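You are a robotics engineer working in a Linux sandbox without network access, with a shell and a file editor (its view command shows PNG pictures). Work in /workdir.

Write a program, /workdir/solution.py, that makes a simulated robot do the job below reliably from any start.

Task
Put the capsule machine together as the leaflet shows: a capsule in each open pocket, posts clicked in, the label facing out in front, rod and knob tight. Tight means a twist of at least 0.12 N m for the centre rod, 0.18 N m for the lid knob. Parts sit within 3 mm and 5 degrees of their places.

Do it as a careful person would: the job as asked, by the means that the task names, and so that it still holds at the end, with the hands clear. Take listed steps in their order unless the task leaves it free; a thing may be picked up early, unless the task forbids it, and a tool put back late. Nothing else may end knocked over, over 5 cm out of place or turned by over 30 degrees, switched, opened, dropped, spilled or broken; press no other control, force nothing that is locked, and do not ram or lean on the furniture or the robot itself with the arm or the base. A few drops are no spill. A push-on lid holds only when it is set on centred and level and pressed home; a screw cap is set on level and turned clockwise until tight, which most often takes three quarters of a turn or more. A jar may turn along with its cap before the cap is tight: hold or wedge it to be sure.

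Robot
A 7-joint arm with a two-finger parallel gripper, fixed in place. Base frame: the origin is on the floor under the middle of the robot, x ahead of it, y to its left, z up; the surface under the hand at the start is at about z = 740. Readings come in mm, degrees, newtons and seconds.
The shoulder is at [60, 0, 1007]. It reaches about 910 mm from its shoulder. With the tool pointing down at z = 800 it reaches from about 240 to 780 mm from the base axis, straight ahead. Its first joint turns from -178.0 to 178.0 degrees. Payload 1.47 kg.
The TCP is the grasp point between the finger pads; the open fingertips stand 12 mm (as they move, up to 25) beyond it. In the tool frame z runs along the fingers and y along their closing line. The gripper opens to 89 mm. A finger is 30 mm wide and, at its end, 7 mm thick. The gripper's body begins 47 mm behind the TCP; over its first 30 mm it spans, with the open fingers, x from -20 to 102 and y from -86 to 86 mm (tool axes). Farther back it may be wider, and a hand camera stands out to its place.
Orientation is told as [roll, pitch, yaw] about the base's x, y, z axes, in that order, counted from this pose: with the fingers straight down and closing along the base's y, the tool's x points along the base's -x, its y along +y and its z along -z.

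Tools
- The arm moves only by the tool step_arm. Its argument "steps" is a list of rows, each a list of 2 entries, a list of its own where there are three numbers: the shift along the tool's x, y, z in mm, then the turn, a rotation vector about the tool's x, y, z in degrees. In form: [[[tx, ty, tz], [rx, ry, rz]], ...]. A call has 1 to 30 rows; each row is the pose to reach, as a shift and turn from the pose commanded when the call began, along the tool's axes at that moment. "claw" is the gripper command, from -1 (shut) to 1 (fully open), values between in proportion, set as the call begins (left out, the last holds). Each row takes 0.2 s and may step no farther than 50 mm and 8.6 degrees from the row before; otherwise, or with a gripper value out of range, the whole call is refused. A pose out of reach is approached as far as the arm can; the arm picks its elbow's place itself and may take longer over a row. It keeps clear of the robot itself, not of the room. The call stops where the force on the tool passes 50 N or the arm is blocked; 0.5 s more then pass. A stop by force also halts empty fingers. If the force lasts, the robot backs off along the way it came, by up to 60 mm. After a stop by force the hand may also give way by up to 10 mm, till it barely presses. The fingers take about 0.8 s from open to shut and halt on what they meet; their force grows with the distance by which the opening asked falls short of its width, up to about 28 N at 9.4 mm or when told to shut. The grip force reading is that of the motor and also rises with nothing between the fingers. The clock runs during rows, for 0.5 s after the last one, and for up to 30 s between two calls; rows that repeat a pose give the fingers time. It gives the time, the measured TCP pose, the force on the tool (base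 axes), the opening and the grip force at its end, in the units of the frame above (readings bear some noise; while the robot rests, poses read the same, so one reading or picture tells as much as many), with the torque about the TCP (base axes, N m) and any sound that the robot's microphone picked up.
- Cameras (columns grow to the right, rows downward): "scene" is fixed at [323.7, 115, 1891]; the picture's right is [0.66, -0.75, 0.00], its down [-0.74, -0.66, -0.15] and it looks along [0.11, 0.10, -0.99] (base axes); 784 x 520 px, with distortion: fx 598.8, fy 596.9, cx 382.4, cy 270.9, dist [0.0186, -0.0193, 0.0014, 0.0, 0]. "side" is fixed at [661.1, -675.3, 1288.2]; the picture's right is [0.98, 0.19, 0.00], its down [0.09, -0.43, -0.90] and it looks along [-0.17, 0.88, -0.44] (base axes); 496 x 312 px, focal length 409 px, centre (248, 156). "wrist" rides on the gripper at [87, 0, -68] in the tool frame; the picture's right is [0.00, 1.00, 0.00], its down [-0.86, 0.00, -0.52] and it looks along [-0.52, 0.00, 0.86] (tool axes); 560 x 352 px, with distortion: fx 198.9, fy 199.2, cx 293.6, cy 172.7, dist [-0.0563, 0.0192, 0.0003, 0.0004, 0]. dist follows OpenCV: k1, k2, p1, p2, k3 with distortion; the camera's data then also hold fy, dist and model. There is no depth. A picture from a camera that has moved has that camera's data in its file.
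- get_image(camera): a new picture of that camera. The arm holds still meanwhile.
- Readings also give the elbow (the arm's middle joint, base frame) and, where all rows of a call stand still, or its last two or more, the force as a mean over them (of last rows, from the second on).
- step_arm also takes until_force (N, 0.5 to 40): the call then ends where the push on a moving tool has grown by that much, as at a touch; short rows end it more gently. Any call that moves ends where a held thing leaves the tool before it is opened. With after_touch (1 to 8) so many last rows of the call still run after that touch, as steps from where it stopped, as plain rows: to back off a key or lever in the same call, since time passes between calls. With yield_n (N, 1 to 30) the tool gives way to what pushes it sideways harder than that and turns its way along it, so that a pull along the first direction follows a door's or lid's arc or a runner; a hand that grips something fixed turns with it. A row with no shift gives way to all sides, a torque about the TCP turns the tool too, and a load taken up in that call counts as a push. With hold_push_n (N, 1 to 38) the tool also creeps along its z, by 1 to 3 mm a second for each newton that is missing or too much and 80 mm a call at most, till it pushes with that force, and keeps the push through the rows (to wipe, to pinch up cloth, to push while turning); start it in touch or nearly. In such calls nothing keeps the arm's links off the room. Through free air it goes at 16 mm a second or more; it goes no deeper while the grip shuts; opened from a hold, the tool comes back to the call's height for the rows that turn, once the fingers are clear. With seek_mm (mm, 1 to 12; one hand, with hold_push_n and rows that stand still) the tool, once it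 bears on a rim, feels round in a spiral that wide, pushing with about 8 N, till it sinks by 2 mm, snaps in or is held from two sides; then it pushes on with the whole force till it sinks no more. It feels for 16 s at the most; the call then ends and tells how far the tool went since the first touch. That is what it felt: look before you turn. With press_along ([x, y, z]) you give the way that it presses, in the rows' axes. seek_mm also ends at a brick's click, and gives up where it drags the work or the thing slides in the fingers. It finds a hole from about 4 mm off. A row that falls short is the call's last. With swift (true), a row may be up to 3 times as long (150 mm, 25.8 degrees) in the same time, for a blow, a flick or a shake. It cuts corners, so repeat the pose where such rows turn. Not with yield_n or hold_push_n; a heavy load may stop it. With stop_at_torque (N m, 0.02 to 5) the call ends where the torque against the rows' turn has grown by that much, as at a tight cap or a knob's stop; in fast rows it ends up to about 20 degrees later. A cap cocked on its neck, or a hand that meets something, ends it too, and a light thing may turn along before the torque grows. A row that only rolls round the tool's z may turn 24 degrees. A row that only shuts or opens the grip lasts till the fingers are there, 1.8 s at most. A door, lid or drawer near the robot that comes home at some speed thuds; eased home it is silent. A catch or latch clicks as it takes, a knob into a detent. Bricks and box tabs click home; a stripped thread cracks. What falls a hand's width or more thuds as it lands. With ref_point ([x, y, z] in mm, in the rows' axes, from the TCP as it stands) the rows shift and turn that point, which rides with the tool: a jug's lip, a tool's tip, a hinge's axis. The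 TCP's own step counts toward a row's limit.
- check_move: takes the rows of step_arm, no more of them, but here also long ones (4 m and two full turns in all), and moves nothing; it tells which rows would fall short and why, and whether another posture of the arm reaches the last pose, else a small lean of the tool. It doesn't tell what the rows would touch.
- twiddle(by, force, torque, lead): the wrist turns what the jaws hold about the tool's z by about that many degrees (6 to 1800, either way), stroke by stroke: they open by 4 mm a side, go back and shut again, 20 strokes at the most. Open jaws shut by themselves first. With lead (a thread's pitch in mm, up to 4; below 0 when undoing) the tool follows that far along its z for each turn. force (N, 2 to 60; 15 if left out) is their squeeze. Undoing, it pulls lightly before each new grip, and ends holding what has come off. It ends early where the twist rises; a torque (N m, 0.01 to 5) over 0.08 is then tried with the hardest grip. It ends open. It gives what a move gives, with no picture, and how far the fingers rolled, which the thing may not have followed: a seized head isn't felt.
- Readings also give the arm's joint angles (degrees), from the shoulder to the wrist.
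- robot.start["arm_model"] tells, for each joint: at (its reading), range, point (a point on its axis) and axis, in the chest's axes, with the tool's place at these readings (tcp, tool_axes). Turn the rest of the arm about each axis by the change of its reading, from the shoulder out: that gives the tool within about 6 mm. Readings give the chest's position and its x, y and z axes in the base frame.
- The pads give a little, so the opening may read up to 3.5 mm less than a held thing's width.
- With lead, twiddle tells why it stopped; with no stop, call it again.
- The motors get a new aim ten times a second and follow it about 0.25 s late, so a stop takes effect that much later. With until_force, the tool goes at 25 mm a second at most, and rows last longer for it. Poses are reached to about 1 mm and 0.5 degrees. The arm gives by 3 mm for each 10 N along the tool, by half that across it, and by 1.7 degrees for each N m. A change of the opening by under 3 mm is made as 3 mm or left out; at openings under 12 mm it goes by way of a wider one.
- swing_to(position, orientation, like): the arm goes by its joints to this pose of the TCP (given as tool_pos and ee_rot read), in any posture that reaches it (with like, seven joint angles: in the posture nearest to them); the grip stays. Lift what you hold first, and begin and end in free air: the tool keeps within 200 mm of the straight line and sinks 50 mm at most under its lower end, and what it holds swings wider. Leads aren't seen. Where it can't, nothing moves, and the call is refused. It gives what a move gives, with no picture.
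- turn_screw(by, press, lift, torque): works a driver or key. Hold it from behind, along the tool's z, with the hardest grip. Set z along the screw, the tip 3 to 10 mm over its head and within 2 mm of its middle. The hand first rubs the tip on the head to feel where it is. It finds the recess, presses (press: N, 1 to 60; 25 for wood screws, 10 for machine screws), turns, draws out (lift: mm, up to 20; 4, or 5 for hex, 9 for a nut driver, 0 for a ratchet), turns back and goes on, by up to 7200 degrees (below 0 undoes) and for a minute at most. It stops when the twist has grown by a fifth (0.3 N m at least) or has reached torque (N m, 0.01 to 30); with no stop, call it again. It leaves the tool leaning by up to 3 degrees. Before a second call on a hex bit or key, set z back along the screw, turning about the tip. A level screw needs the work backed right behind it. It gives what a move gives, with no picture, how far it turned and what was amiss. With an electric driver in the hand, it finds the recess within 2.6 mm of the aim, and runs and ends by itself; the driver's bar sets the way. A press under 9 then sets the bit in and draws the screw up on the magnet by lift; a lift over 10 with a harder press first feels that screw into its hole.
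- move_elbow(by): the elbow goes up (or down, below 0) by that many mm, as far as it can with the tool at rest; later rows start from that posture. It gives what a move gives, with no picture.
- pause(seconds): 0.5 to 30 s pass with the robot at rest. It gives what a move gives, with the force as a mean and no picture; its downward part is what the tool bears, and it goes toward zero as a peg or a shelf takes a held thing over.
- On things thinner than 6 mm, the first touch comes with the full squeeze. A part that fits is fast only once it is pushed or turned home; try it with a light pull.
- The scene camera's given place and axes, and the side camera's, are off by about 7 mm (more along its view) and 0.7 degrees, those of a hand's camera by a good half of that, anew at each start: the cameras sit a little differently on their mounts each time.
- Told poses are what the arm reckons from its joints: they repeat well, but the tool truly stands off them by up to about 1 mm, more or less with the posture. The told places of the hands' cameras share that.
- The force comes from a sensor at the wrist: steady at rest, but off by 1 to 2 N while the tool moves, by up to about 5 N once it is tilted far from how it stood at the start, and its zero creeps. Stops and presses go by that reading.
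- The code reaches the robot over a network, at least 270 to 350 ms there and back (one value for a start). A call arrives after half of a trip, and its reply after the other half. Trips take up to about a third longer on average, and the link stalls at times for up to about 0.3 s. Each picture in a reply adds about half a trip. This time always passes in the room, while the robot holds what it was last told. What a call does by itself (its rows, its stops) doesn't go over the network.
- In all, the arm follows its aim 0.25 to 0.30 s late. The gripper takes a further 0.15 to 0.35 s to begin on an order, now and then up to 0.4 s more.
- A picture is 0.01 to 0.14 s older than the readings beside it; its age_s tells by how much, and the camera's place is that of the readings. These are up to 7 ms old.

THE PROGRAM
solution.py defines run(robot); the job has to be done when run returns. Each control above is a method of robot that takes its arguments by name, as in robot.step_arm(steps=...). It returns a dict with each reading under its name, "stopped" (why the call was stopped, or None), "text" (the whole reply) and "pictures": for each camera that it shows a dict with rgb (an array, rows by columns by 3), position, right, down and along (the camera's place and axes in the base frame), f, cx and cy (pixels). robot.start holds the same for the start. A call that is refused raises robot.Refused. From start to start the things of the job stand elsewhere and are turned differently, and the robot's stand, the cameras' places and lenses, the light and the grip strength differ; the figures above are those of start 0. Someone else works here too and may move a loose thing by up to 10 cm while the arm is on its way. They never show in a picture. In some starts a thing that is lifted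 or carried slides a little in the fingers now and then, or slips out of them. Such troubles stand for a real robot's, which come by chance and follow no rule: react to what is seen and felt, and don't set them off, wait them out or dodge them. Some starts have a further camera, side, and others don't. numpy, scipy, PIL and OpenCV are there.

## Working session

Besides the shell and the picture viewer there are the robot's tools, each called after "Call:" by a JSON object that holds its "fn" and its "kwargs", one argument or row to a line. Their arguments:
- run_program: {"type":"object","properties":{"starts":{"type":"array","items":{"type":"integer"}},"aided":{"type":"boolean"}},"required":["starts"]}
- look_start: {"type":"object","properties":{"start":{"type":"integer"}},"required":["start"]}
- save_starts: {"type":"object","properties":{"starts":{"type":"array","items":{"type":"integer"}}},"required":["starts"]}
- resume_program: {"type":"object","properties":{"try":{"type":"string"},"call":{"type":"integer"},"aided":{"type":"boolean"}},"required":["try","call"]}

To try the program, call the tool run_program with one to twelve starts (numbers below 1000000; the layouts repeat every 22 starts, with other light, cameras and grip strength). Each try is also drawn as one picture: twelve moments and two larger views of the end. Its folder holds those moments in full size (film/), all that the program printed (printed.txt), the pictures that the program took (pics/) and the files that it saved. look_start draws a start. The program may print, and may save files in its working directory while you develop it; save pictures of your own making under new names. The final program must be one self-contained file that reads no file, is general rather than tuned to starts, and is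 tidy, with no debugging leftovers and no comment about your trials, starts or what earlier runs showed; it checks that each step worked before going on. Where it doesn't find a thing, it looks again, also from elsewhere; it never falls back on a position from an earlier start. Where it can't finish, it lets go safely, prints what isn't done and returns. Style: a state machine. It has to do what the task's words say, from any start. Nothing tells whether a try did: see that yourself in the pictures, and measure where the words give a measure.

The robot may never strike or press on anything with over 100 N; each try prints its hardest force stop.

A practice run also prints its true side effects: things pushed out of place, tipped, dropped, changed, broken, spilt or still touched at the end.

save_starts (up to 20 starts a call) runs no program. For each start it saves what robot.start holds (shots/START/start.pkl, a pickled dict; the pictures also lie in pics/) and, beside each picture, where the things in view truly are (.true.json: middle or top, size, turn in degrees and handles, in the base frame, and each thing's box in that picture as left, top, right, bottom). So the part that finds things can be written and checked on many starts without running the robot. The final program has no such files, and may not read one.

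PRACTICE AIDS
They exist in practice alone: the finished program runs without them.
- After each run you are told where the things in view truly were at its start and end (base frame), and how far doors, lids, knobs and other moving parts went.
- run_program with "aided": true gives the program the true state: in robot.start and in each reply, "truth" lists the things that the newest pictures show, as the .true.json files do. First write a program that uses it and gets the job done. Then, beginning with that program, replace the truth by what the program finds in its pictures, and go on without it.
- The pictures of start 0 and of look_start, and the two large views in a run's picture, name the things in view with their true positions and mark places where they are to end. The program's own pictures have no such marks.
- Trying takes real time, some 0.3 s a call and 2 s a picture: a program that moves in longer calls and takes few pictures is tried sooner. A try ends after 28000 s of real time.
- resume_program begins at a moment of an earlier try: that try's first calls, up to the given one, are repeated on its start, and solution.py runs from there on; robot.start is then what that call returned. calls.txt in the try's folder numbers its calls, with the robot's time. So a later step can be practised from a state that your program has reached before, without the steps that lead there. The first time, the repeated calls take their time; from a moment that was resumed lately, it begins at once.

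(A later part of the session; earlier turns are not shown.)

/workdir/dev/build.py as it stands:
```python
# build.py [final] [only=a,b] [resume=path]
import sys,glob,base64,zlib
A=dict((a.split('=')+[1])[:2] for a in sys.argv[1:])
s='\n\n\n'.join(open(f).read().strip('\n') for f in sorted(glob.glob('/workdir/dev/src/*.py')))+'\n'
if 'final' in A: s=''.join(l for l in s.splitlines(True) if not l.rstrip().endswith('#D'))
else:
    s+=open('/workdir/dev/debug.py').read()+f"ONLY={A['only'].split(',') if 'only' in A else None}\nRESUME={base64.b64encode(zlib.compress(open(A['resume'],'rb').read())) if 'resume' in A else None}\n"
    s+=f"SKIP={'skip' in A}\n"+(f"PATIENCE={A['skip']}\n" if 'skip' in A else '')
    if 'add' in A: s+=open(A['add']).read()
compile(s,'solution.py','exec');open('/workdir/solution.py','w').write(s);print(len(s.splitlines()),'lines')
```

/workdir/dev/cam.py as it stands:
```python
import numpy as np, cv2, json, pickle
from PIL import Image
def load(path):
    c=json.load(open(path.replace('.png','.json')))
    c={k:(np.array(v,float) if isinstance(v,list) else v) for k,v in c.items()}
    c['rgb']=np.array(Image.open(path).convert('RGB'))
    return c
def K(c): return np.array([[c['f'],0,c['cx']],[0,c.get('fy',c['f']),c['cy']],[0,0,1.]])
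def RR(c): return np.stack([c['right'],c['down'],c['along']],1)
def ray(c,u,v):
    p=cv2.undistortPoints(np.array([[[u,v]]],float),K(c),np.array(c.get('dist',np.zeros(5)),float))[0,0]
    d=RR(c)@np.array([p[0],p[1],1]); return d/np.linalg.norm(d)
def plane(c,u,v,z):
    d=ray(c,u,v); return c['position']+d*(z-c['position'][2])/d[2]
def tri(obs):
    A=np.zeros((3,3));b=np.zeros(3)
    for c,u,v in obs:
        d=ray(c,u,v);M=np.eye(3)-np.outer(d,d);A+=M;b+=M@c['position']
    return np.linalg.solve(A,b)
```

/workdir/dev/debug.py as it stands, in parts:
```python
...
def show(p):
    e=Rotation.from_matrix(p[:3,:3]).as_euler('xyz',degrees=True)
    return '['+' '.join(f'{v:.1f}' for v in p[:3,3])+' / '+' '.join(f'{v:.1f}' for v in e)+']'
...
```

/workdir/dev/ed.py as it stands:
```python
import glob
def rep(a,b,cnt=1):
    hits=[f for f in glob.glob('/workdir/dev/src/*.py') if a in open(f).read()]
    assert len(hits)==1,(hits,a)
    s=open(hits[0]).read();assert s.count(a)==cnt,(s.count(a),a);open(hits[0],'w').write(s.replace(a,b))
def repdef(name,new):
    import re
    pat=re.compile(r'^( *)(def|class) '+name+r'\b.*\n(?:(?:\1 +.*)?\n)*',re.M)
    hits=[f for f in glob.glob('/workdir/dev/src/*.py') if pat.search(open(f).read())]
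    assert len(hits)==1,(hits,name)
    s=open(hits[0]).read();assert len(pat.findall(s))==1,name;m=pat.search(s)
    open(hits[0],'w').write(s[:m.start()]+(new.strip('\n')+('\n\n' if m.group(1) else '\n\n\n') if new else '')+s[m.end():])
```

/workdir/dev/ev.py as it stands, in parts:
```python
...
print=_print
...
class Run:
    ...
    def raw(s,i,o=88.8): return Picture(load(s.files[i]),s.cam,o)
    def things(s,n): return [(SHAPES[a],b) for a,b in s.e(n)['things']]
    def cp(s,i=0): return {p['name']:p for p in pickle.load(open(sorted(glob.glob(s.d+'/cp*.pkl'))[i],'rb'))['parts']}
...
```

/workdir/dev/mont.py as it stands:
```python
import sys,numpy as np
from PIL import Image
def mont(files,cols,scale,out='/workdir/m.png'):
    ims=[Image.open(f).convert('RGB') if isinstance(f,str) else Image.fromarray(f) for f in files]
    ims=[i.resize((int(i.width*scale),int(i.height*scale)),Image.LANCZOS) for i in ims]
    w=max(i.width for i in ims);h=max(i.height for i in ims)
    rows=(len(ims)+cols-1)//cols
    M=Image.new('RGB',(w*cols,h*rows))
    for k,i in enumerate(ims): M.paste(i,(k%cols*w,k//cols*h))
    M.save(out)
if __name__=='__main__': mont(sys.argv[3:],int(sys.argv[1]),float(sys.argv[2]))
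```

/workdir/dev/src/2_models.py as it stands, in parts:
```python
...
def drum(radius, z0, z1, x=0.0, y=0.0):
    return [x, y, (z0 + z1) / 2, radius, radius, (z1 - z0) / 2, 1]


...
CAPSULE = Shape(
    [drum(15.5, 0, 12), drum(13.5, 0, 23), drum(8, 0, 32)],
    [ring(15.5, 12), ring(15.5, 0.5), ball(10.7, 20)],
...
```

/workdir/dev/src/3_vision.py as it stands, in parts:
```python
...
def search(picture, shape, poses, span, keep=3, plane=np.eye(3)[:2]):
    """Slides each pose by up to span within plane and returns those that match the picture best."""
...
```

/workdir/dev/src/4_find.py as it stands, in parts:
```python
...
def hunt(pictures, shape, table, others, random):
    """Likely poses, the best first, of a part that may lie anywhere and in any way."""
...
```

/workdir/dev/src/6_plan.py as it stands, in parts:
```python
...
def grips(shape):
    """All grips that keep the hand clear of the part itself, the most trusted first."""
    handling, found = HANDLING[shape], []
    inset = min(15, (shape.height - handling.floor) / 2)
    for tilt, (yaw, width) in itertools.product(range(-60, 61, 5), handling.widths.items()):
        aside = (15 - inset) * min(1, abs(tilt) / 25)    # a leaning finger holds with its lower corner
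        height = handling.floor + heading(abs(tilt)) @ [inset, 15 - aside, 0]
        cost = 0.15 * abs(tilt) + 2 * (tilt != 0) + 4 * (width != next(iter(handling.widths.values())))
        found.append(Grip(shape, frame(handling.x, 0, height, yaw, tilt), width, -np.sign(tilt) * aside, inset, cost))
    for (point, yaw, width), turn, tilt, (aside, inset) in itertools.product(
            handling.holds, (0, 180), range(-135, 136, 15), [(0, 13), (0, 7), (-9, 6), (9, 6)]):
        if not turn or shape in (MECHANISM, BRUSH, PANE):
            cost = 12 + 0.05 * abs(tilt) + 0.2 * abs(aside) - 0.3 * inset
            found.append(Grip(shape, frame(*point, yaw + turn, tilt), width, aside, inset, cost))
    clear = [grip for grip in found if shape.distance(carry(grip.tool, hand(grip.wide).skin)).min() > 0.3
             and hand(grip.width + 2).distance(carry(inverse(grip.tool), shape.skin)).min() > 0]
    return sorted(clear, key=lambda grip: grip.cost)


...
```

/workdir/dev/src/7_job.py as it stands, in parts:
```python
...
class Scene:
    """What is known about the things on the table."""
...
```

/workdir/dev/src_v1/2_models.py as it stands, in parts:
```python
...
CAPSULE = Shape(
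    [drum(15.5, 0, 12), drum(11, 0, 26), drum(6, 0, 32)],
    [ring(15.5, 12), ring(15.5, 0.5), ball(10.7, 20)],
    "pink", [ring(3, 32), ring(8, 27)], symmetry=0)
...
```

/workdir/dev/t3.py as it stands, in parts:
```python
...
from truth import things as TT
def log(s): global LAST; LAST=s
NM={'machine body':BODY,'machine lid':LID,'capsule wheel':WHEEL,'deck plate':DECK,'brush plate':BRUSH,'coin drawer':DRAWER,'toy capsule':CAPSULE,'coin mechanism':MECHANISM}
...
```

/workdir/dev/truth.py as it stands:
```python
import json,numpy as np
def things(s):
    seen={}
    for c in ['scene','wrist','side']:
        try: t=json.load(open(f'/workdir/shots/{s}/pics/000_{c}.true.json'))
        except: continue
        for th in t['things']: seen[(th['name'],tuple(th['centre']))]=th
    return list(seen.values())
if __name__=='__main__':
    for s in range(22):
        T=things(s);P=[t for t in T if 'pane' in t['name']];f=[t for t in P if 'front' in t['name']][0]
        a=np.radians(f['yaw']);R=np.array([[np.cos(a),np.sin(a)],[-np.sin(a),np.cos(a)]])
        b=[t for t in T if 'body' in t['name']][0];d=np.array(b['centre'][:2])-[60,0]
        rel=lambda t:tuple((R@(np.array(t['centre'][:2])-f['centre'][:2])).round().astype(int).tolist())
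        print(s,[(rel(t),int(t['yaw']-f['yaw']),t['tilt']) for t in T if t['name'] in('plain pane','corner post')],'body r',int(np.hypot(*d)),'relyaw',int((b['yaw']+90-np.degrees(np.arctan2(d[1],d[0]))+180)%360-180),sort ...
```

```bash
    def measure(self, pictures, part, guess):
        """Fits a loose part near a pose, with as much freedom as its way of resting leaves it."""
        shape, others = part.shape, self.things(part)
        if self.in_rack(part, guess):
            upright = frame(*carry(guess, [0, 0, 7])[:2], TABLE + part.slot[2, 3], yaw_of(guess))
            starts = [upright @ frame(roll=lean) for lean in ((-PANE_LEAN, 0, PANE_LEAN) if shape is PANE else (0,))]
            spread = (3, 3, 0, 1, float(shape is not PANE), 2)
            fits = [refine(pictures, shape, start, spread, others, upright, (5, 3, 2, 1.5, 1.2)) for start in starts]
            pose, quality = max(fits, key=lambda fit: fit[1])
            if shape is not PANE:
                pose = frame(*carry(pose, [0, 0, shape.height - 13])[:2], upright[2, 3], yaw_of(pose))
        else:
            level = stands_on_table(guess) and shape is not BRUSH
            start = frame(*guess[:2, 3], TABLE, yaw_of(guess)) if level else guess
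            middle = frame(*carry(start, shape.middle))
            starts = [middle @ frame(yaw=turn) @ inverse(middle) @ start for turn in (0, -5, 5, -10, 10)]
            pose, quality = locate(pictures, shape, starts, 8, ON_TABLE if level else ANY_WAY, others)
        if not part.symmetry:
            pose = pose @ frame(yaw=yaw_of(inverse(pose) @ guess))
        return pose, quality

    def sits_in_place(self, pictures, part):
        """Whether the pictures show a part at its place; if so, notes just how it sits."""
        place, handling = self.place_of(part), HANDLING[part.shape]
        spread = (2, 2, 0, 0, 0, 3 * bool(part.symmetry))
        pose, quality = max((refine(pictures, part.shape, shifted(place, rise * UP), spread, self.things(part),
                                    reaches=(4, 3, 2, 1.5, 1.2)) for rise in np.arange(handling.proud, -1, -2)),
                            key=lambda fit: fit[1] - 0.03 * np.linalg.norm((fit[0] - place)[:2, 3]))
        log(f"placed q {quality:.2f} {show(inverse(place) @ pose)}", pictures, [(part.shape, pose)])  #D
        pose[2, 3] = place[2, 3]
        distance, angle = gap(pose, place)
        part.seated = quality > SEEN and distance < 3 and angle < 6
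        if part.seated:
            part.seat = inverse(self.body.pose) @ pose
        return part.seated

    def search(self, pictures, part, decoys, random):
        """The likeliest pose of a part that may be anywhere, and its quality."""
        shape, others = part.shape, self.things(part)
        masks = {picture: unexplained(picture, others) for picture in pictures}

        def judged(guess):
            views = by_view(pictures, carry(guess, shape.middle))[:3]
            if not views:
                return guess, 0.0
            pose, quality = self.measure(views, part, guess)
            points = [carry(pose, visible_edges(p, shape, pose, others)[0]) for p in views]
            own = np.concatenate([p.lookup(masks[p], p.project(shown)) for p, shown in zip(views, points)])
            quality *= min(1.0, own.sum() / (0.5 * len(own) + 10))
            quality *= np.interp(distance_to(carry(pose, shape.skin), others, 1).min(), [-6, -2], [0.3, 1])
            quality *= np.interp(carry(pose, shape.skin)[:, 2].min() - TABLE, [-6, -2], [0.3, 1])
            return pose, quality * 0.8 ** sum(gap(pose, decoy)[0] < 10 for decoy in decoys)

        if part.slot is None:
            guesses = [pose for pose, _ in sightings(pictures, shape, self.table, others)[:3]]
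        else:
            guesses = [self.rack.pose @ part.slot]
        fits = [judged(guess) for guess in guesses]
        if not fits or max(quality for _, quality in fits) < 0.75:
            fits += [judged(guess) for guess in hunt(pictures, shape, self.table, others, random)]
            fits += [judged(guess) for guess in flips(shape, max(fits, key=lambda fit: fit[1])[0])]
        log(f"search {[(show(p), round(q, 2)) for p, q in sorted(fits, key=lambda fit: -fit[1])[:3]]}", pictures, [(shape, max(fits, key=lambda fit: fit[1])[0])])  #D
        return max(fits, key=lambda fit: fit[1])


# ---------------------------------------------------------------- the state machine

PATIENCE = 8    # setbacks with one part before the job is given up
HOVER = 16.0    # height over the first rim at which a carried part is measured
PECKS = [np.zeros(3), *(radius * heading(360 * k / count + 180 * (k % 2))
                        for radius, count in ((0.9, 4), (1.5, 8), (2.4, 12)) for k in range(count))]


class Job:
    """Each state is a method that returns the next state; a Setback leads to the state recover."""

    def __init__(self, robot):
        self.robot, self.arm, self.scene = robot, Arm(robot), Scene()
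        self.random = np.random.default_rng(0)
        self.part = None         # the part that is being fitted
        self.setbacks = 0        # with this part
        self.mishaps = 0         # setbacks since it was last picked up
        self.last_seen = None    # a point near which it should be
        self.decoys = []         # poses that turned out not to be it
        self.grip = None
        self.held = None         # its pose in the tool's frame
        self.source = None       # the pose from which it was taken
        self.turn = None         # which of its place's look-alike turns it goes to
        self.aside = None        # the pose at which it is put down instead, for a new grip
        self.misfit = False      # it has to come out of its place again

    def run(self):
        state = self.survey
        while state is not None:
            try:
                state = state()
            except (Setback, self.robot.Refused) as trouble:
                log("SETBACK")  #D
                print(f"{self.part.name if self.part else 'survey'}: {trouble}")
                self.setbacks += 1
                state = self.recover if self.setbacks <= PATIENCE + 4 else None
        left = [part.name for part in self.scene.parts if not part.done]
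        print("Not done: " + ", ".join(left) if left else "The capsule machine is assembled.")

    # ---- states

    def survey(self):
        """Looks over the table, calibrates the hand camera on the machine body and finds the parts."""
        arm, scene = self.arm, self.scene
        arm.camera.correction = np.eye(4)
        pictures = self.sweep()
        scene.table = table_outline(pictures)
        if scene.table is None:
            raise Setback("the table does not show")
        found = [fit for picture in pictures for fit in sightings([picture], BODY, scene.table, [])]
        body, support = calibrate(pictures, max(found, key=lambda fit: fit[1])[0]) if found else (None, 0.0)
        if support < SEEN:
            raise Setback("the machine body does not show")
        scene.body.pose = body
        scene.leaflet.pose = find_leaflet(pictures, scene.table, arm.kinematics.shoulder)
        scene.take_stock(pictures, [RACK])
        if scene.rack.pose is None:
            raise Setback("the rack does not show")
        if not scene.fill_rack(pictures):
            loaded = [*scene.things(), (Shape([box(143, 80, 0, 170)]), scene.rack.pose)]
            pictures += [arm.look_at(carry(side, [0, 0, 80]), 300, yaw_of(side) + 90, loaded, pitches=(20, 0, 40))
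                         for side in look_alikes(scene.rack.pose, 2)]
            if not scene.fill_rack(pictures):
                raise Setback("the label does not show")
        pictures += self.look_around(carry(body, [0, 0, 100]), 200, (135, 45, -45, -135))
        body, support = calibrate(pictures, body)
        if support < 0.6:
            raise Setback("the machine body does not show clearly")
        scene.body.pose = facing_front(pictures, body)
        log(f"calibrated {support:.2f} {show(arm.camera.correction)} body {show(scene.body.pose)} leaflet {scene.leaflet.pose is not None}")  #D
        scene.take_stock(pictures)
        return self.next_part

    def next_part(self):
        if self.part is not None:
            self.part.done = True
        checkpoint(self)  #D
        self.part = next((part for part in self.scene.parts if not part.done), None)
        if self.part is None:
            return self.finish
        log(f"=== {self.part.name}")  #D
        self.setbacks, self.decoys, self.misfit, self.arm.sounds = 0, [], False, ""
        self.last_seen = None if self.part.pose is None else self.part.pose[:3, 3]
        return self.find if self.part.pose is None else self.approach

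    def find(self):
        """Looks for the part all over the table, and closely where it was last seen."""
        part, scene = self.part, self.scene
        pictures = self.sweep()
        scene.take_stock(pictures, left_out=part)
        if self.last_seen is not None:
            spot = grounded([self.last_seen], scene.things(part))[0] + 20 * UP
            close = self.look_around(spot, 250, 25 * (self.setbacks % 3 - 1) + np.array([100, 0, -100]))
            if np.linalg.norm((spot - scene.body.pose[:3, 3])[:2]) < 130 and scene.track_body(close, part):
                if not self.misfit and scene.sits_in_place(close, part):
                    return self.secure
            pictures = close + pictures
        part.seated = False
        pose, quality = scene.search(pictures, part, self.decoys, self.random)
        if quality < SEEN - 0.1:
            raise Setback("it does not show anywhere")
        part.pose = pose
        return self.approach

    def approach(self):
        """Measures the part from close by, and plans how to take it."""
        part, arm, scene = self.part, self.arm, self.scene
        self.plan()
        tool = part.pose @ self.grip.tool
        point, yaw = carry(tool, self.grip.pinch[:3, 3]), yaw_of(tool @ frame(yaw=90)) - 90
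        yaws = [yaw]
        if part.shape is BRUSH or not stands_on_table(part.pose):
            yaws.insert(0, yaw + np.copysign(75, (arm.kinematics.azimuth(point) - yaw) % 360 - 180))
        pictures = [arm.look_at(point, 170, each, scene.things()) for each in yaws][::-1]
        pose, quality = scene.measure(pictures, part, part.pose)
        log(f"close q {quality:.2f} change {show(inverse(part.pose) @ pose)} at {show(pose)}", pictures, [(part.shape, pose)])  #D
        if quality < SEEN + 0.05:
            self.decoys.append(part.pose)
            raise Setback("it is not where it was seen")
        distance, angle = gap(part.pose, pose)
        part.pose, self.last_seen = pose, carry(pose, part.shape.middle)
        if distance > 3 or angle > 4 or tilt_of(pose) > TIPPED:
            self.plan()
        return self.grasp

    def grasp(self):
        part, arm = self.part, self.arm
        self.source, self.mishaps, self.misfit = part.pose, 0, False
        self.close_on(part.pose, self.grip)
        miss = carry(inverse(arm.pose), (part.pose @ self.grip.tool)[:3, 3])
        self.held = frame(miss[0], 0, miss[2]) @ inverse(self.grip.tool)
        arm.gripped = arm.opening
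        log(f"grip w {arm.opening} F {arm.reply['ft_force']} miss {miss.round(1)}")  #D
        if not arm.move(shifted(arm.aim, HANDLING[part.shape].draw * UP), 10):
            raise Setback("it does not come up")
        return self.bring

    def bring(self):
        """Carries the part over its goal, and measures there how it sits in the hand."""
        part, arm, scene = self.part, self.arm, self.scene
        hover = shifted(self.goal() @ inverse(self.held), (self.catches()[0] + HOVER) * UP)
        arm.travel(hover, scene.things(part), carry(self.held, part.shape.skin))
        picture = arm.picture()
        self.held = fit_in_hand(picture, part.shape, self.held, self.grip.pinch)
        part.pose = picture.tool @ self.held
        if self.aside is None and not scene.track_body([picture], part):
            self.mishaps += 1
            raise Setback("the machine is not where it was")
        return self.insert

    def insert(self):
        """Lowers the part by feel; where it catches on a rim, tries again a little to the side."""
        part, arm, handling = self.part, self.arm, HANDLING[self.part.shape]
        goal, catches = self.goal(), np.array(self.catches())
        slack = 6 if self.aside is not None else 12 if part.shape is PANE else handling.proud + 3.3
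        stretch = (3, 0.7, 0) if part.shape is PANE else (1, 1, 0)
        height = catches[0] + HOVER - 3
        for peck in PECKS[:13 if self.setbacks == 0 else None]:
            target = shifted(goal @ inverse(self.held), carry(frame(yaw=yaw_of(goal)), peck * stretch))
            start = shifted(target, height * UP)
            lifted = shifted(arm.aim, max(start[2, 3] - arm.aim[2, 3], 0) * UP)
            arm.follow([*between(arm.aim, lifted, 10, 5), *between(lifted, start, 10, 3)])
            height = self.sink(target, catches, 4)
            if height > slack and abs(catches - height).min() > 4:
                height = self.sink(target, catches, 11)
            log(f"sunk {show(inverse(goal) @ arm.pose @ self.held)} F {arm.reply['ft_force']} M {arm.reply['moment']}")  #D
            if height < -5:
                raise Setback("it meets nothing where its seat should be")
            if height < slack:
                break
            height += 3.5
        else:
            raise Setback("it does not go in")
        in_line = np.linalg.norm((arm.pose - goal)[:2, 3]) < 2 and tilt_of(arm.pose @ POINT_DOWN) < 2
        return self.screw if handling.torque and in_line and self.aside is None else self.release

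    def release(self):
        self.let_go()
        self.arm.set_jaws(self.grip.loose)
        self.withdraw(self.grip.depth + 20)
        if self.aside is None:
            return self.check
        raise Setback("it was put down for a new grip")

    def check(self):
        picture = self.arm.picture()
        self.scene.track_body([picture], self.part)
        if not self.scene.sits_in_place([picture], self.part):
            raise Setback("it does not show in its place")
        return self.secure

    def secure(self):
        if HANDLING[self.part.shape].torque:
            return self.screw
        return self.click if self.part.shape is POST else self.next_part

    def click(self):
        """Presses on the post with the shut fingers, harder step by step, till it is heard to click."""
        arm = self.arm
        before = self.feel_top()
        for _ in range(12):
            if "snap" in arm.sounds or "click" in arm.sounds or arm.reply["ft_force"][2] > 40:
                break
            arm.move(shifted(arm.aim, -1.8 * UP), 0.9)
            log(f"press F {arm.reply['ft_force']} {arm.pose[2, 3]:.1f} {arm.sounds}")  #D
        after = self.feel_top(again=True)
        self.withdraw(20)
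        if after > 2.5 or not ("snap" in arm.sounds or "click" in arm.sounds or after < max(before - 1, 0.8)):
            self.misfit = after > 4 or self.setbacks % 2 == 1
            raise Setback("it does not click in")
        return self.next_part

    def screw(self):
        """Turns the rod or the knob by its top, stroke by stroke, till it is hard to turn."""
        part, arm, handling = self.part, self.arm, HANDLING[self.part.shape]
        if arm.gripped:
            self.let_go()
            part.seated = True
        else:
            rise = self.feel_top()
            self.withdraw(20)
            self.take_in_place(grips(part.shape)[:1], rise)
        for _ in range(int(handling.proud / THREAD_PITCH / 2.5) + 3):
            arm.call("twiddle", by=900, lead=THREAD_PITCH, torque=handling.torque)
            log(f"twiddle {arm.pose[2, 3]:.1f} {extra(arm.reply)}")  #D
            if arm.stopped:
                break
        verdict = arm.stopped
        arm.set_jaws(self.grip.loose)
        self.withdraw(self.grip.depth + 20)
        self.scene.track_body([arm.picture()], part)
        rise = self.feel_top()
        self.withdraw(20)
        if rise > 2.2:
            self.take_in_place(grips(part.shape)[:1], rise)
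            self.misfit = bool(verdict) or rise > handling.proud - 1
            if verdict:
                arm.call("twiddle", by=-900, lead=-THREAD_PITCH)
            raise Setback("it does not screw down")
        if part.shape is ROD:
            return self.tighten
        if "torque asked" not in verdict:
            raise Setback("it is not tight yet")
        return self.next_part

    def tighten(self):
        """The rod's thin shaft slips in the fingers, so it gets its last twist by the collar."""
        arm, wanted = self.arm, HANDLING[ROD].torque
        collar = [Grip(ROD, frame(z=72, pitch=tilt), 22, -np.sign(tilt) * 9, 6) for tilt in (-40, -50, 55)]
        self.take_in_place(collar, 0)
        axis = frame(*carry(arm.pose, self.grip.pinch[:3, 3]))
        idle, torque = arm.twist_about(axis[:3, 3]), 0.0
        for _ in range(8):
            poses = [axis @ frame(yaw=-0.5 * k) @ inverse(axis) @ arm.aim for k in range(1, 21)]
            arm.follow(poses, stop_at_torque=float(np.clip(wanted - torque, 0.03, wanted)))
            log(f"turned {yaw_of(arm.pose):.1f} {arm.stopped}")  #D
            torque = arm.twist_about(axis[:3, 3]) - idle
            log(f"torque {torque:.3f} idle {idle:.3f} F {arm.reply['ft_force']} M {arm.reply['moment']} w {arm.opening}")  #D
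            if torque > 0.85 * wanted:
                break
        arm.set_jaws(self.grip.loose)
        self.withdraw(self.grip.depth + 20)
        if torque <= 0.85 * wanted:
            raise Setback("it is not tight yet")
        return self.next_part

    def recover(self):
        """With the part in hand, tries once more and then puts it back; else draws back and looks anew."""
        arm = self.arm
        if arm.gripped:
            self.mishaps += 1
            if self.mishaps > 1 or self.setbacks > PATIENCE:
                self.aside = self.source
            if self.mishaps < 5 and self.setbacks < PATIENCE + 3:
                return self.bring
            arm.move(shifted(arm.aim, (TABLE - arm.aim[2, 3]) * UP), 4, until_force=4)
        if self.held is not None:
            self.let_go()
        if arm.opening < WIDE_OPEN - 5:
            arm.set_jaws(max(arm.opening + 7, 14))
            self.withdraw(45)
        if self.setbacks > PATIENCE:
            return self.finish
        return self.survey if self.part is None else self.find

    def finish(self):
        pose = self.arm.raised(self.arm.aim, TABLE + 380)[0]
        if pose is not None:
            self.arm.move(pose)

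    # ---- what the states share

    def sweep(self):
        """Pictures of the whole table from high up, from a little elsewhere after each setback."""
        arm = self.arm
        overview = Picture(self.robot.start["pictures"]["scene"], Camera())
        green = overview.on_level(np.argwhere(overview.colours["green"])[::20, ::-1], TABLE)
        ahead = np.percentile(arm.kinematics.azimuth(green), [3, 97]).mean() + (0, 8, -8)[self.setbacks % 3]
        side = np.copysign(36, arm.kinematics.azimuth(arm.pose[:3, 3]) - ahead)
        pictures = []
        for azimuth in (ahead + side, ahead, ahead - side):
            eye = arm.kinematics.shoulder + 450 * heading(azimuth)
            pose = frame(*eye[:2], TABLE + 430, azimuth + 180, 40) @ POINT_DOWN @ frame(*-arm.camera.mount[:3, 3])
            room = room_for(hand(WIDE_OPEN).skin, [pose], self.scene.things())[0]
            arm.travel(shifted(pose, max(TRAVEL_ROOM + 5 - room, 0) * UP), self.scene.things())
            pictures.append(arm.picture())
        return pictures

    def look_around(self, point, distance, turns):
        facing = self.arm.kinematics.azimuth(point) + 180
        return [self.arm.look_at(point, distance, facing + turn, self.scene.things(), pitches=(15, 0, 30, 50, 70))
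                for turn in turns]

    def plan(self):
        """Chooses a grip that leads to the part's place or, failing that, to a spot for a new grip."""
        part, scene, kinematics = self.part, self.scene, self.arm.kinematics
        others, place = scene.things(part), scene.place_of(part)

        def choice(targets, rise):
            return choose_grip(kinematics, part.shape, look_alikes(part.pose, part.symmetry), targets, rise, others)

        def spots():
            if part.slot is not None:
                yield look_alikes(scene.rack.pose @ part.slot, part.shape.symmetry)
            points = free_spots(scene.table, kinematics.shoulder, others, part.pose[:3, 3])
            sides = [frame(pitch=pitch, roll=roll) for pitch, roll in ((90, 0), (-90, 0), (0, 90), (0, -90))]
            for attitudes in ([np.eye(4)] * (part.slot is None), sides * (part.shape is not PANE)):
                yield [laid_on(part.shape, point, frame(yaw=yaw) @ attitude)
                       for point, yaw, attitude in itertools.product(points, range(0, 360, 45), attitudes)]

        direct = choice(look_alikes(place, part.symmetry), HANDLING[part.shape].catches[0] + HOVER)
        detours = (choice(targets, HANDLING[part.shape].draw + 5) for targets in spots() if targets)
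        chosen = direct or next(filter(None, detours), None)
        if chosen is None:
            raise Setback("there is no way to grip it")
        self.grip, part.pose, target = chosen
        self.turn, self.aside = inverse(place) @ target, None if direct else target

    def goal(self):
        return self.scene.place_of(self.part) @ self.turn if self.aside is None else self.aside

    def catches(self):
        handling = HANDLING[self.part.shape]
        return handling.catches if self.aside is None else (handling.draw - 12,)

    def close_on(self, pose, grip):
        """Slides the fingers onto a part at a pose and shuts them."""
        arm, tool = self.arm, pose @ grip.tool
        arm.set_jaws(grip.wide)
        arm.travel(tool @ frame(z=-grip.depth - 12), self.scene.things())
        if not arm.move(tool, 4, until_force=6) and gap(arm.pose, tool)[0] > 3:
            raise Setback("the fingers ran into something")
        arm.set_jaws(0)
        if abs(arm.opening - grip.width) > 1.5 + 0.05 * grip.width:
            raise Setback(f"the fingers shut to {arm.opening} mm instead of {grip.width} mm")

    def station(self, options, rise):
        """The first of some grips that reaches the part in its place, and the part's pose for it."""
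        poses = look_alikes(shifted(self.scene.body.pose @ self.part.seat, rise * UP), self.part.symmetry)
        for grip in options:
            pose = best_station(self.arm.kinematics, poses, grip, grip.wide, 10, self.scene.things(self.part))[1]
            if pose is not None:
                return grip, pose
        raise Setback("it cannot be reached in its place")

    def take_in_place(self, options, rise):
        self.grip, pose = self.station(options, rise)
        self.close_on(pose, self.grip)

    def feel_top(self, again=False):
        """Sets the shut fingertips on the part and tells how far it stands over its place."""
        arm, shape = self.arm, self.part.shape
        if again:
            arm.move(shifted(arm.pose, (3 + 0.3 * max(arm.reply["ft_force"][2], 0)) * UP))
        else:
            grip, pose = self.station([Grip(shape, frame(z=shape.height), 0)], 0)
            tool = min(look_alikes(pose @ grip.tool, 4), key=lambda alike: gap(alike, arm.pose)[1])
            arm.set_jaws(0)
            arm.travel(shifted(tool, (HANDLING[shape].proud + 12) * UP), self.scene.things())
        arm.move(shifted(arm.aim, -28 * UP), 1.2, until_force=3.5)
        rise = arm.pose[2, 3] - tip_length(0) - shape.height - self.scene.place_of(self.part)[2, 3]
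        log(f"top {rise:.1f} F {arm.reply['ft_force']}")  #D
        if rise < -4:
            raise Setback("it is not in its place")
        return rise

    def sink(self, target, catches, force):
        """Goes down till the push has grown by force, slowly near each rim; tells the height over target."""
        heights = [self.arm.aim[2, 3] - target[2, 3]]
        while heights[-1] > -8:
            near_rim = abs(np.r_[catches, HANDLING[self.part.shape].proud] - heights[-1] + 3).min() < 6
            heights.append(heights[-1] - (1.5 if near_rim else 4))
        if len(heights) > 1:
            self.arm.follow([shifted(target, height * UP) for height in heights[1:]], until_force=force)
        return self.arm.pose[2, 3] - target[2, 3]

    def let_go(self):
        """Notes that the part no longer rides with the hand."""
        self.part.pose = self.arm.pose @ self.held
        self.last_seen = carry(self.part.pose, self.part.shape.middle)
        if not self.arm.gripped:
            self.part.pose = None
        self.arm.gripped, self.held = 0.0, None

    def withdraw(self, distance):
        """Draws the fingers back and opens them wide as soon as there is room."""
        arm = self.arm
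        back = arm.aim @ frame(z=-distance)
        higher = [shifted(back, rise * UP) for rise in range(20, 160, 20)]
        room = room_for(hand(WIDE_OPEN).skin, higher, self.scene.things())
        arm.follow([*between(arm.aim, back, 15, 5), *between(back, higher[np.argmax(room > 5)], 20, 5)])
        arm.set_jaws(WIDE_OPEN)


def run(robot):
    return debug_run(robot)  #D
    Job(robot).run()
EOF
cat >> src/3_vision.py <<'EOF'


def fit_in_hand(picture, shape, held, pinch):
    """A held part's pose in the tool's frame; it may have slid or swung between the pads."""
    axes = picture.tool @ pinch
    rest = inverse(pinch) @ held
    pose, quality = refine([picture], shape, axes @ rest, (1, 0.5, 0.5, 0.2, 0.7, 0.2 * bool(shape.symmetry)), axes=axes)
    swung = [axes @ frame(pitch=pitch) @ rest for pitch in np.arange(-20, 21, 2.5)]
    fits = [refine([picture], shape, start, (3, 0.5, 3, 0.2, 3, 0.2 * bool(shape.symmetry)), axes=axes)
            for start in [pose, *search(picture, shape, swung, 10, 5, picture.tool[:3, [0, 2]].T)]]
    slid, slid_quality = max(fits, key=lambda fit: fit[1])
    log(f"inhand q {quality:.2f} {show(inverse(axes) @ pose @ inverse(rest))} slid q {slid_quality:.2f} {show(inverse(axes) @ slid @ inverse(rest))} w {picture.opening}", [picture], [(shape, pose), (shape, slid)])  #D
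    if shape is not PANE and slid_quality > max(quality + 0.1, 0.6):
        return inverse(picture.tool) @ slid
    is_broad = shape in (DRAWER, MECHANISM, DECK, WHEEL, BRUSH, LID)
    return inverse(picture.tool) @ pose if is_broad and quality > 0.6 else held
EOF
python3 - <<'EOF'
import re
s=open('/workdir/dev/debug.py').read()
s=s.replace("JOB.things(JOB.part)","JOB.scene.things(JOB.part)").replace("if 'sound' in r['text'] or","if 'heard' in r['text'] or")
s=s.replace("held=getattr(JOB,'held',None),","held=getattr(JOB,'held',None),table=JOB.scene.table,truth=getattr(p,'truth',None),")
s=s.replace("r=getattr(s.r,k)(**kw); s.clock","r=getattr(s.r,k)(**kw); s.truth=r.get('truth'); s.clock").replace("p.n=SPY.n;return p","p.n=SPY.n;p.truth=SPY.truth;return p")
s=s[:s.index('def checkpoint')]+'''def checkpoint(job):
    sc=job.scene
    st=dict(parts=[{k:v for k,v in vars(p).items() if k not in('shape','base')} for p in sc.everything],table=sc.table,kin=vars(job.arm.kinematics),cam=vars(job.arm.camera),aim=job.arm.aim,reply={k:v for k,v in job.arm.reply.items() if k not in('pictures','truth')},n=SPY.n)
    pickle.dump(st,open(f'cp{SPY.n:03d}.pkl','wb'))
    if ONLY is not None: sc.parts.sort(key=lambda p: not any(o in p.name for o in ONLY))
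    nxt=next((p for p in sc.parts if not p.done),None)
    if ONLY is not None and nxt and not any(o in nxt.name for o in ONLY): raise StopIteration
_fin=Job.finish
def _finish(s):
    if SKIP and s.part is not None and s.part.shape not in (DECK,WHEEL,ROD,LID):
        log('SKIPPED '+s.part.name);s.part.seated=False;return s.next_part
    return _fin(s)
Job.finish=_finish
def debug_run(robot):
    global SPY,JOB
    SPY=Spy(robot);t0=time.process_time()
    try:
        if RESUME:
            st=pickle.loads(zlib.decompress(base64.b64decode(RESUME)));SPY.n=st['n']
            SPY.start=SPY.get_image(camera='scene')
            def init(a,robot):
                a.robot=robot;a.gripped=0.0;a.sounds='';a.kinematics=Kinematics.__new__(Kinematics);vars(a.kinematics).update(st['kin']);a.camera=Camera();vars(a.camera).update(st['cam']);a.take_note(st['reply']);a.aim=st['aim']
            Arm.__init__=init
            JOB=Job(SPY);JOB.scene.table=st['table'] if 'table' in st else st['job']['table']
            for p in JOB.scene.everything:
                d=[d for d in st['parts'] if d['name']==p.name][0];vars(p).update({k:v for k,v in d.items() if k!='place'})
                if d.get('fitted'): p.seated=p.done=True
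            JOB.survey=JOB.next_part
        else: JOB=Job(SPY)
        JOB.run()
    except StopIteration: pass
    except Exception: LOG.append(traceback.format_exc());_print(LOG[-1])
    print(f'END calls {SPY.n} clock {SPY.clock:.0f} cpu {time.process_time()-t0:.0f}')
    open('trace.txt','w').write('\\n'.join(TRACE));open('log.txt','w').write('\\n'.join(LOG));pickle.dump(EV,open('ev.pkl','wb'))
LOG=[];_print=print
def print(s): LOG.append(s);_print(s[:110])
'''
s=s.replace("    print(f'{SPY.n}@","    LOG.append(f'{SPY.n}@")
open('/workdir/dev/debug.py','w').write(s)
s=open('/workdir/dev/build.py').read()
s=s.replace("    if 'add' in A:","    s+=f\"SKIP={'skip' in A}\\n\"+(f\"PATIENCE={A['skip']}\\n\" if 'skip' in A else '')\n    if 'add' in A:")
open('/workdir/dev/build.py','w').write(s)
s=open('/workdir/dev/ev.py').read()
s=s.replace("def log(s,*a)","print=_print\ndef log(s,*a)")
open('/workdir/dev/ev.py','w').write(s)
s=open('/workdir/dev/t3.py').read()
s=s.replace("frame(-32.5,-12,4)","frame(-32,-12,10)").replace("z=77","z=94").replace("82","99").replace("exec(''.join","exec('\\n'.join")
s=s.replace("th,HANDLING[sh].tilt)","HANDLING[sh].catches[0]+16,th)").replace("if r is None or float(w[2])<17 or r[0].tilt: out+=f' {n}:{w[2]}/{w[4]}'","if r is None: out+=f' {n}:NONE'\n        elif float(w[2])<17 or r[0].cost: out+=f' {n}:{w[2]}/t{tilt_of(r[0].tool@POINT_DOWN):.0f}/c{r[0].cost:.0f}'")
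open('/workdir/dev/t3.py','w').write(s)
EOF
python3 t3.py 0 1 2 3 4 5 6 7 8 9 10 & python3 t3.py 11 12 13 14 15 16 17 18 19 20 21; wait
```

```text
Traceback (most recent call last):
  File "/workdir/dev/t3.py", line 24, in <module>
    r=choose_grip(K,sh,look_alikes(pose,sym),look_alikes(body@pl,sym),HANDLING[sh].catches[0]+16,th)
  File "<string>", line 1176, in choose_grip
NameError: name 'show' is not defined
Traceback (most recent call last):
  File "/workdir/dev/t3.py", line 24, in <module>
    r=choose_grip(K,sh,look_alikes(pose,sym),look_alikes(body@pl,sym),HANDLING[sh].catches[0]+16,th)
  File "<string>", line 1176, in choose_grip
NameError: name 'show' is not defined
```

```bash
cd /workdir/dev; sed -i 's/^def log(s): global LAST; LAST=s/def log(s): global LAST; LAST=s\nshow=lambda p:""/' t3.py; python3 t3.py 0 1 2 3 4 5 6 7 8 9 10 > /tmp/a & python3 t3.py 11 12 13 14 15 16 17 18 19 20 21 > /tmp/b; wait; cat /tmp/a /tmp/b
```

```text
0 c:12.8/t20/c5 c:14.5/t25/c6 lid:16.3/t30/c6 (12s)
1 c:14.1/t25/c6 c:14.0/t25/c6 lid:17.9/t25/c6 (8s)
2 br:15.1/t20/c5 c:14.0/t25/c6 c:16.0/t10/c4 c:14.2/t25/c6 lid:18.7/t20/c5 (12s)
3 br:10.9/t40/c12 c:12.9/t20/c5 c:16.9/t5/c3 c:14.3/t25/c6 lid:18.0/t25/c6 (10s)
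4 c:14.0/t25/c6 c:14.0/t25/c6 lid:17.9/t25/c6 (7s)
5 c:14.3/t25/c6 c:14.1/t25/c6 (7s)
6 c:13.8/t25/c6 c:14.2/t25/c6 lid:12.7/t40/c8 (12s)
7 br:13.0/t45/c9 c:13.8/t25/c6 c:17.8/t5/c3 c:14.2/t25/c6 lid:16.0/t30/c6 (12s)
8 c:14.0/t25/c6 c:14.0/t25/c6 lid:16.3/t25/c6 (10s)
9 c:13.5/t30/c6 c:14.5/t25/c6 lid:18.8/t20/c5 (7s)
10 br:14.4/t20/c9 c:13.3/t20/c5 c:17.3/t5/c3 c:14.2/t25/c6 lid:16.0/t30/c6 (9s)
11 dr:15.2/t20/c5 me:16.2/t5/c3 c:13.9/t25/c6 c:14.2/t25/c6 pa:14.6/t10/c4 pa:14.3/t20/c5 lid:10.6/t45/c9 (16s)
12 br:18.0/t15/c4 c:12.9/t20/c5 c:14.3/t25/c6 lid:17.9/t25/c6 (11s)
13 br:7.6/t60/c15 c:14.0/t25/c6 c:14.2/t25/c6 lid:18.7/t20/c5 (9s)
14 c:14.0/t25/c6 c:14.0/t25/c6 lid:18.9/t20/c5 (9s)
15 br:18.8/t15/c4 c:14.2/t25/c6 c:17.2/t5/c3 c:13.7/t25/c6 pa:20.0/t10/c4 lid:9.9/t50/c10 (12s)
16 br:16.8/t0/c4 c:13.7/t20/c5 c:14.2/t25/c6 lid:15.9/t30/c6 (8s)
17 br:15.2/t15/c8 c:14.1/t25/c6 c:14.4/t25/c6 lid:14.7/t35/c7 (9s)
18 br:20.3/t10/c4 c:13.8/t25/c6 c:13.0/t15/c4 po:20.1/t10/c4 pa:13.0/t30/c6 lid:9.1/t55/c10 (11s)
19 dr:19.7/t10/c4 br:14.2/t20/c9 c:13.6/t20/c5 c:14.1/t20/c5 po:20.5/t5/c3 pa:11.4/t30/c6 pa:20.3/t10/c4 lid:19.5/t15/c4 (11s)
20 br:19.2/t0/c4 c:13.4/t20/c5 c:14.2/t25/c6 lid:14.0/t35/c7 (9s)
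21 c:14.0/t25/c6 c:14.2/t25/c6 lid:17.3/t25/c6 (11s)
```

```bash
cd /workdir/dev; python3 - <<'EOF'
from ed import *
rep('''    for tilt, (yaw, width) in itertools.product(range(-60, 61, 5), handling.widths.items()):''','''    tilts = [0] if shape is CAPSULE else range(-60, 61, 5)
    for tilt, (yaw, width) in itertools.product(tilts, handling.widths.items()):''')
rep("[drum(15.5, 0, 12), drum(13.5, 0, 23), drum(8, 0, 32)]","[drum(15.5, 0, 12), drum(14.5, 0, 22), drum(11.5, 0, 28), drum(6, 0, 32)]")
EOF
sed -i "s|/c{r\[0\].cost:.0f}|/c{r[0].cost:.0f}/a{r[0].pinch[0,3]:.0f}/y{yaw_of(inverse(body)@r[2]):.0f}|" t3.py; python3 t3.py 0 1 2 3 > /tmp/a & python3 t3.py 11 13 15 > /tmp/b; wait; cat /tmp/a /tmp/b
```

```text
0 c:8.4/t0/c12/a-9/y-75 c:8.5/t0/c12/a9/y-105 lid:16.3/t30/c6/a-9/y-90 (11s)
1 c:8.3/t0/c12/a-9/y-60 c:8.2/t0/c12/a-9/y60 lid:17.9/t25/c6/a-9/y-90 (9s)
2 br:15.1/t20/c5/a6/y-0 c:8.2/t0/c12/a9/y120 c:4.3/t15/c13/a9/y180 c:8.2/t0/c12/a9/y-120 lid:18.7/t20/c5/a-7/y180 (12s)
3 br:10.9/t40/c12/a-7/y0 c:8.4/t0/c12/a-9/y-75 c:5.1/t0/c12/a9/y-150 c:8.5/t0/c12/a9/y-105 lid:18.0/t25/c6/a-9/y180 (14s)
11 dr:15.2/t20/c5/a-3/y0 me:16.2/t5/c3/a2/y0 c:8.3/t0/c12/a-9/y-60 c:8.2/t0/c12/a-9/y60 pa:14.6/t10/c4/a1/y0 pa:14.3/t20/c5/a-2/y90 lid:10.6/t45/c9/a-9/y0 (12s)
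13 br:7.6/t60/c15/a9/y-0 c:8.4/t0/c12/a-9/y-60 c:8.1/t0/c12/a-9/y60 lid:18.7/t20/c5/a-7/y-90 (9s)
15 br:18.8/t15/c4/a4/y-0 c:8.4/t0/c12/a9/y120 c:5.4/t0/c12/a9/y150 c:8.1/t0/c12/a9/y-120 pa:20.0/t10/c4/a-1/y90 lid:9.9/t50/c10/a-9/y180 (13s)
```

```bash
cd /workdir/dev; cat > t5.py <<'EOF'
from ev import *
r=Run('010_start1');cp=pickle.load(open(sorted(glob.glob(r.d+'/cp*.pkl'))[0],'rb'))
sc=Scene();sc.table=cp['job']['table']
for p in sc.everything:
    d=[d for d in cp['parts'] if d['name']==p.name][0];p.pose=d['pose'];p.slot=d['slot']
P=[r.raw(i) for i in range(1,8)]
rnd=np.random.default_rng(0)
for nm in sys.argv[1:]:
    part=[p for p in sc.parts if nm in p.name][0];t=time.time()
    H=hunt(P[:6],part.shape,sc.table,sc.things(part),rnd)
    print(nm,show(part.pose),f'{time.time()-t:.0f}s',[show(h) for h in H[:3]])
    t=time.time();sc.search(P[:6],part,[part.pose,part.pose],rnd);print(time.time()-t)
EOF
python3 t5.py drawer mech 'capsule 1' > /tmp/a 2>&1 & python3 t5.py knob 'post 1' rod > /tmp/b 2>&1; wait; cat /tmp/a /tmp/b
```

```text
drawer [407.6 143.5 740.0 / 0.0 0.0 85.5] 9s ['[407.2 142.4 738.7 / 0.9 -1.0 85.9]', '[407.5 129.0 742.9 / -1.3 30.8 87.4]', '[405.4 132.5 748.1 / -11.2 -28.6 -90.8]']
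search [('[407.8 143.7 740.0 / 0.0 0.0 -94.3]', np.float64(0.57)), ('[407.8 143.7 740.0 / 0.0 0.0 85.7]', np.float64(0.56)), ('[408.0 143.4 739.2 / 0.4 0.4 -94.1]', np.float64(0.56))]
12.834996461868286
mech [603.7 45.9 740.0 / 0.0 0.0 -40.8] 11s ['[401.3 449.8 735.5 / 27.7 27.1 -70.3]', '[407.4 448.6 747.8 / 29.3 31.6 -70.9]', '[407.3 408.5 753.1 / -69.8 -6.9 20.5]']
search [('[603.6 45.8 740.0 / 0.0 0.0 -40.8]', np.float64(0.59)), ('[603.6 45.8 740.0 / 0.0 0.0 -40.8]', np.float64(0.59)), ('[603.6 45.8 740.0 / 0.0 0.0 138.5]', np.float64(0.4))]
16.848151683807373
capsule 1 [569.0 -28.9 740.0 / 0.0 0.0 0.0] 8s ['[569.4 -33.7 734.9 / -1.8 -1.7 -26.5]', '[569.1 -32.1 732.6 / -11.1 -6.6 -166.7]', '[569.6 -33.5 742.5 / -3.6 -23.7 -83.7]']
search [('[569.0 -29.1 740.0 / 0.0 0.0 0.0]', np.float64(0.49)), ('[569.0 -29.3 740.0 / 0.0 0.0 0.0]', np.float64(0.49)), ('[569.0 -29.3 740.0 / 0.0 0.0 -180.0]', np.float64(0.49))]
9.277558088302612
knob [476.1 73.7 740.0 / 0.0 0.0 -0.0] 8s ['[478.9 84.5 769.0 / 140.5 27.7 13.8]', '[395.5 406.4 748.7 / 66.2 15.9 -161.7]', '[417.4 441.0 738.7 / 56.7 -22.8 -107.9]']
search [('[481.3 81.5 776.4 / 147.0 12.4 0.7]', np.float64(0.44)), ('[481.2 82.1 776.4 / 146.7 13.5 -0.1]', np.float64(0.43)), ('[476.1 73.8 740.0 / 0.0 0.0 -0.0]', np.float64(0.42))]
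10.804676532745361
post 1 [158.6 475.5 750.0 / 0.0 0.0 50.5] 8s ['[812.8 207.0 738.9 / 71.4 -44.5 -35.5]', '[513.8 299.9 852.0 / 180.0 0.0 -14.2]', '[514.5 300.1 849.9 / 180.0 0.5 169.9]']
search [('[662.5 215.2 764.2 / 1.3 32.2 159.4]', np.float64(0.51)), ('[662.5 215.2 764.2 / -1.3 -32.2 -20.6]', np.float64(0.51)), ('[615.4 226.8 858.9 / 176.2 31.2 157.4]', np.float64(0.48))]
13.564183950424194
rod [215.4 461.1 748.0 / 0.0 0.0 50.5] 8s ['[718.7 96.6 760.2 / -98.5 -47.4 -34.6]', '[675.4 243.9 741.2 / -4.6 -33.5 7.3]', '[749.5 219.3 802.9 / -162.0 57.7 114.5]']
search [('[613.8 182.2 745.7 / -37.6 3.5 2.4]', np.float64(0.45)), ('[614.4 181.5 743.1 / 36.2 -2.9 -177.3]', np.float64(0.42)), ('[607.1 183.3 742.9 / 36.7 -6.4 -179.9]', np.float64(0.42))]
11.425203561782837
```

```bash
cd /workdir; python3 dev/build.py "only=drawer,deck,rod,post 1" skip=3; python3 -m pyflakes solution.py 2>/dev/null | head
```

```text
1885 lines
```

Call:
{"fn": "run_program", "kwargs": {
  "starts": [2],
  "aided": true
}}

```text
start 2: the program ran to its end; ended at 525 s after 154 calls; force stops 0; side effects: none; picture: runs/011_start2/film.png
truly, at the start (base frame, mm): machine body middle [577.0, 207.0, 790.0], turned 20.0 degrees; coin drawer middle [444.0, 101.0, 777.0], turned 22.0 degrees; coin mechanism middle [710.0, -182.0, 769.0], turned -154.0 degrees; deck plate middle [500.0, 404.0, 754.0], turned -39.0 degrees; capsule wheel middle [329.0, 242.0, 755.0], turned -46.0 degrees; brush plate middle [732.0, 277.0, 755.0], turned 60.0 degrees; toy capsule middle [678.0, -13.0, 756.0], turned -53.0 degrees; toy capsule middle [797.0, -121.0, 756.0], turned 58.0 degrees; toy capsule middle [626.0, -70.0, 756.0], turned -41.0 degrees; plain pane middle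 [251.0, 528.0, 797.0], turned 58.0 degrees; plain pane middle [283.0, 508.0, 797.0], turned 58.0 degrees; plain pane middle [316.0, 488.0, 797.0], turned 58.0 degrees; front pane middle [348.0, 468.0, 797.0], turned 58.0 degrees; machine lid middle [829.0, 31.0, 753.0], turned 136.0 degrees; corner post middle [191.0, 423.0, 806.0], turned -32.0 degrees; corner post middle [238.0, 394.0, 806.0], turned -32.0 degrees
truly, at the end (base frame, mm): machine body middle [577.0, 207.0, 790.0], turned 20.0 degrees; coin drawer middle [551.0, 187.0, 788.0], turned 21.0 degrees; coin mechanism middle [710.0, -182.0, 769.0], turned -154.0 degrees; deck plate middle [576.0, 210.0, 848.0], turned 20.0 degrees; capsule wheel middle [329.0, 242.0, 755.0], turned -46.0 degrees; brush plate middle [732.0, 277.0, 755.0], turned 60.0 degrees; toy capsule middle [678.0, -13.0, 756.0], turned -53.0 degrees; toy capsule middle [797.0, -121.0, 756.0], turned 58.0 degrees; toy capsule middle [626.0, -70.0, 756.0], turned -41.0 degrees; plain pane middle [251.0, 528.0, 797.0], turned 58.0 degrees; plain pane middle [283.0, 508.0, 797.0], turned 58.0 degrees; plain pane middle [316.0, 488.0, 797.0], turned 58.0 degrees; front pane middle [348.0, 468.0, 797.0], turned 58.0 degrees; machine lid middle [829.0, 31.0, 753.0], turned 136.0 degrees; corner post middle [191.0, 423.0, 806.0], turned -32.0 degrees; corner post middle [238.0, 394.0, 806.0], turned -32.0 degrees
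deck plate: it slipped out of the fingers
centre rod: it does not screw down
centre rod: it is not where it was seen
centre rod: there is no way to grip it
centre rod: it is not where it was seen
Not done: centre rod, post 1, coin mechanism, capsule wheel, brush plate, capsule 1, capsule 2, capsule 3, pos
END calls 154 clock 525 cpu 51
```

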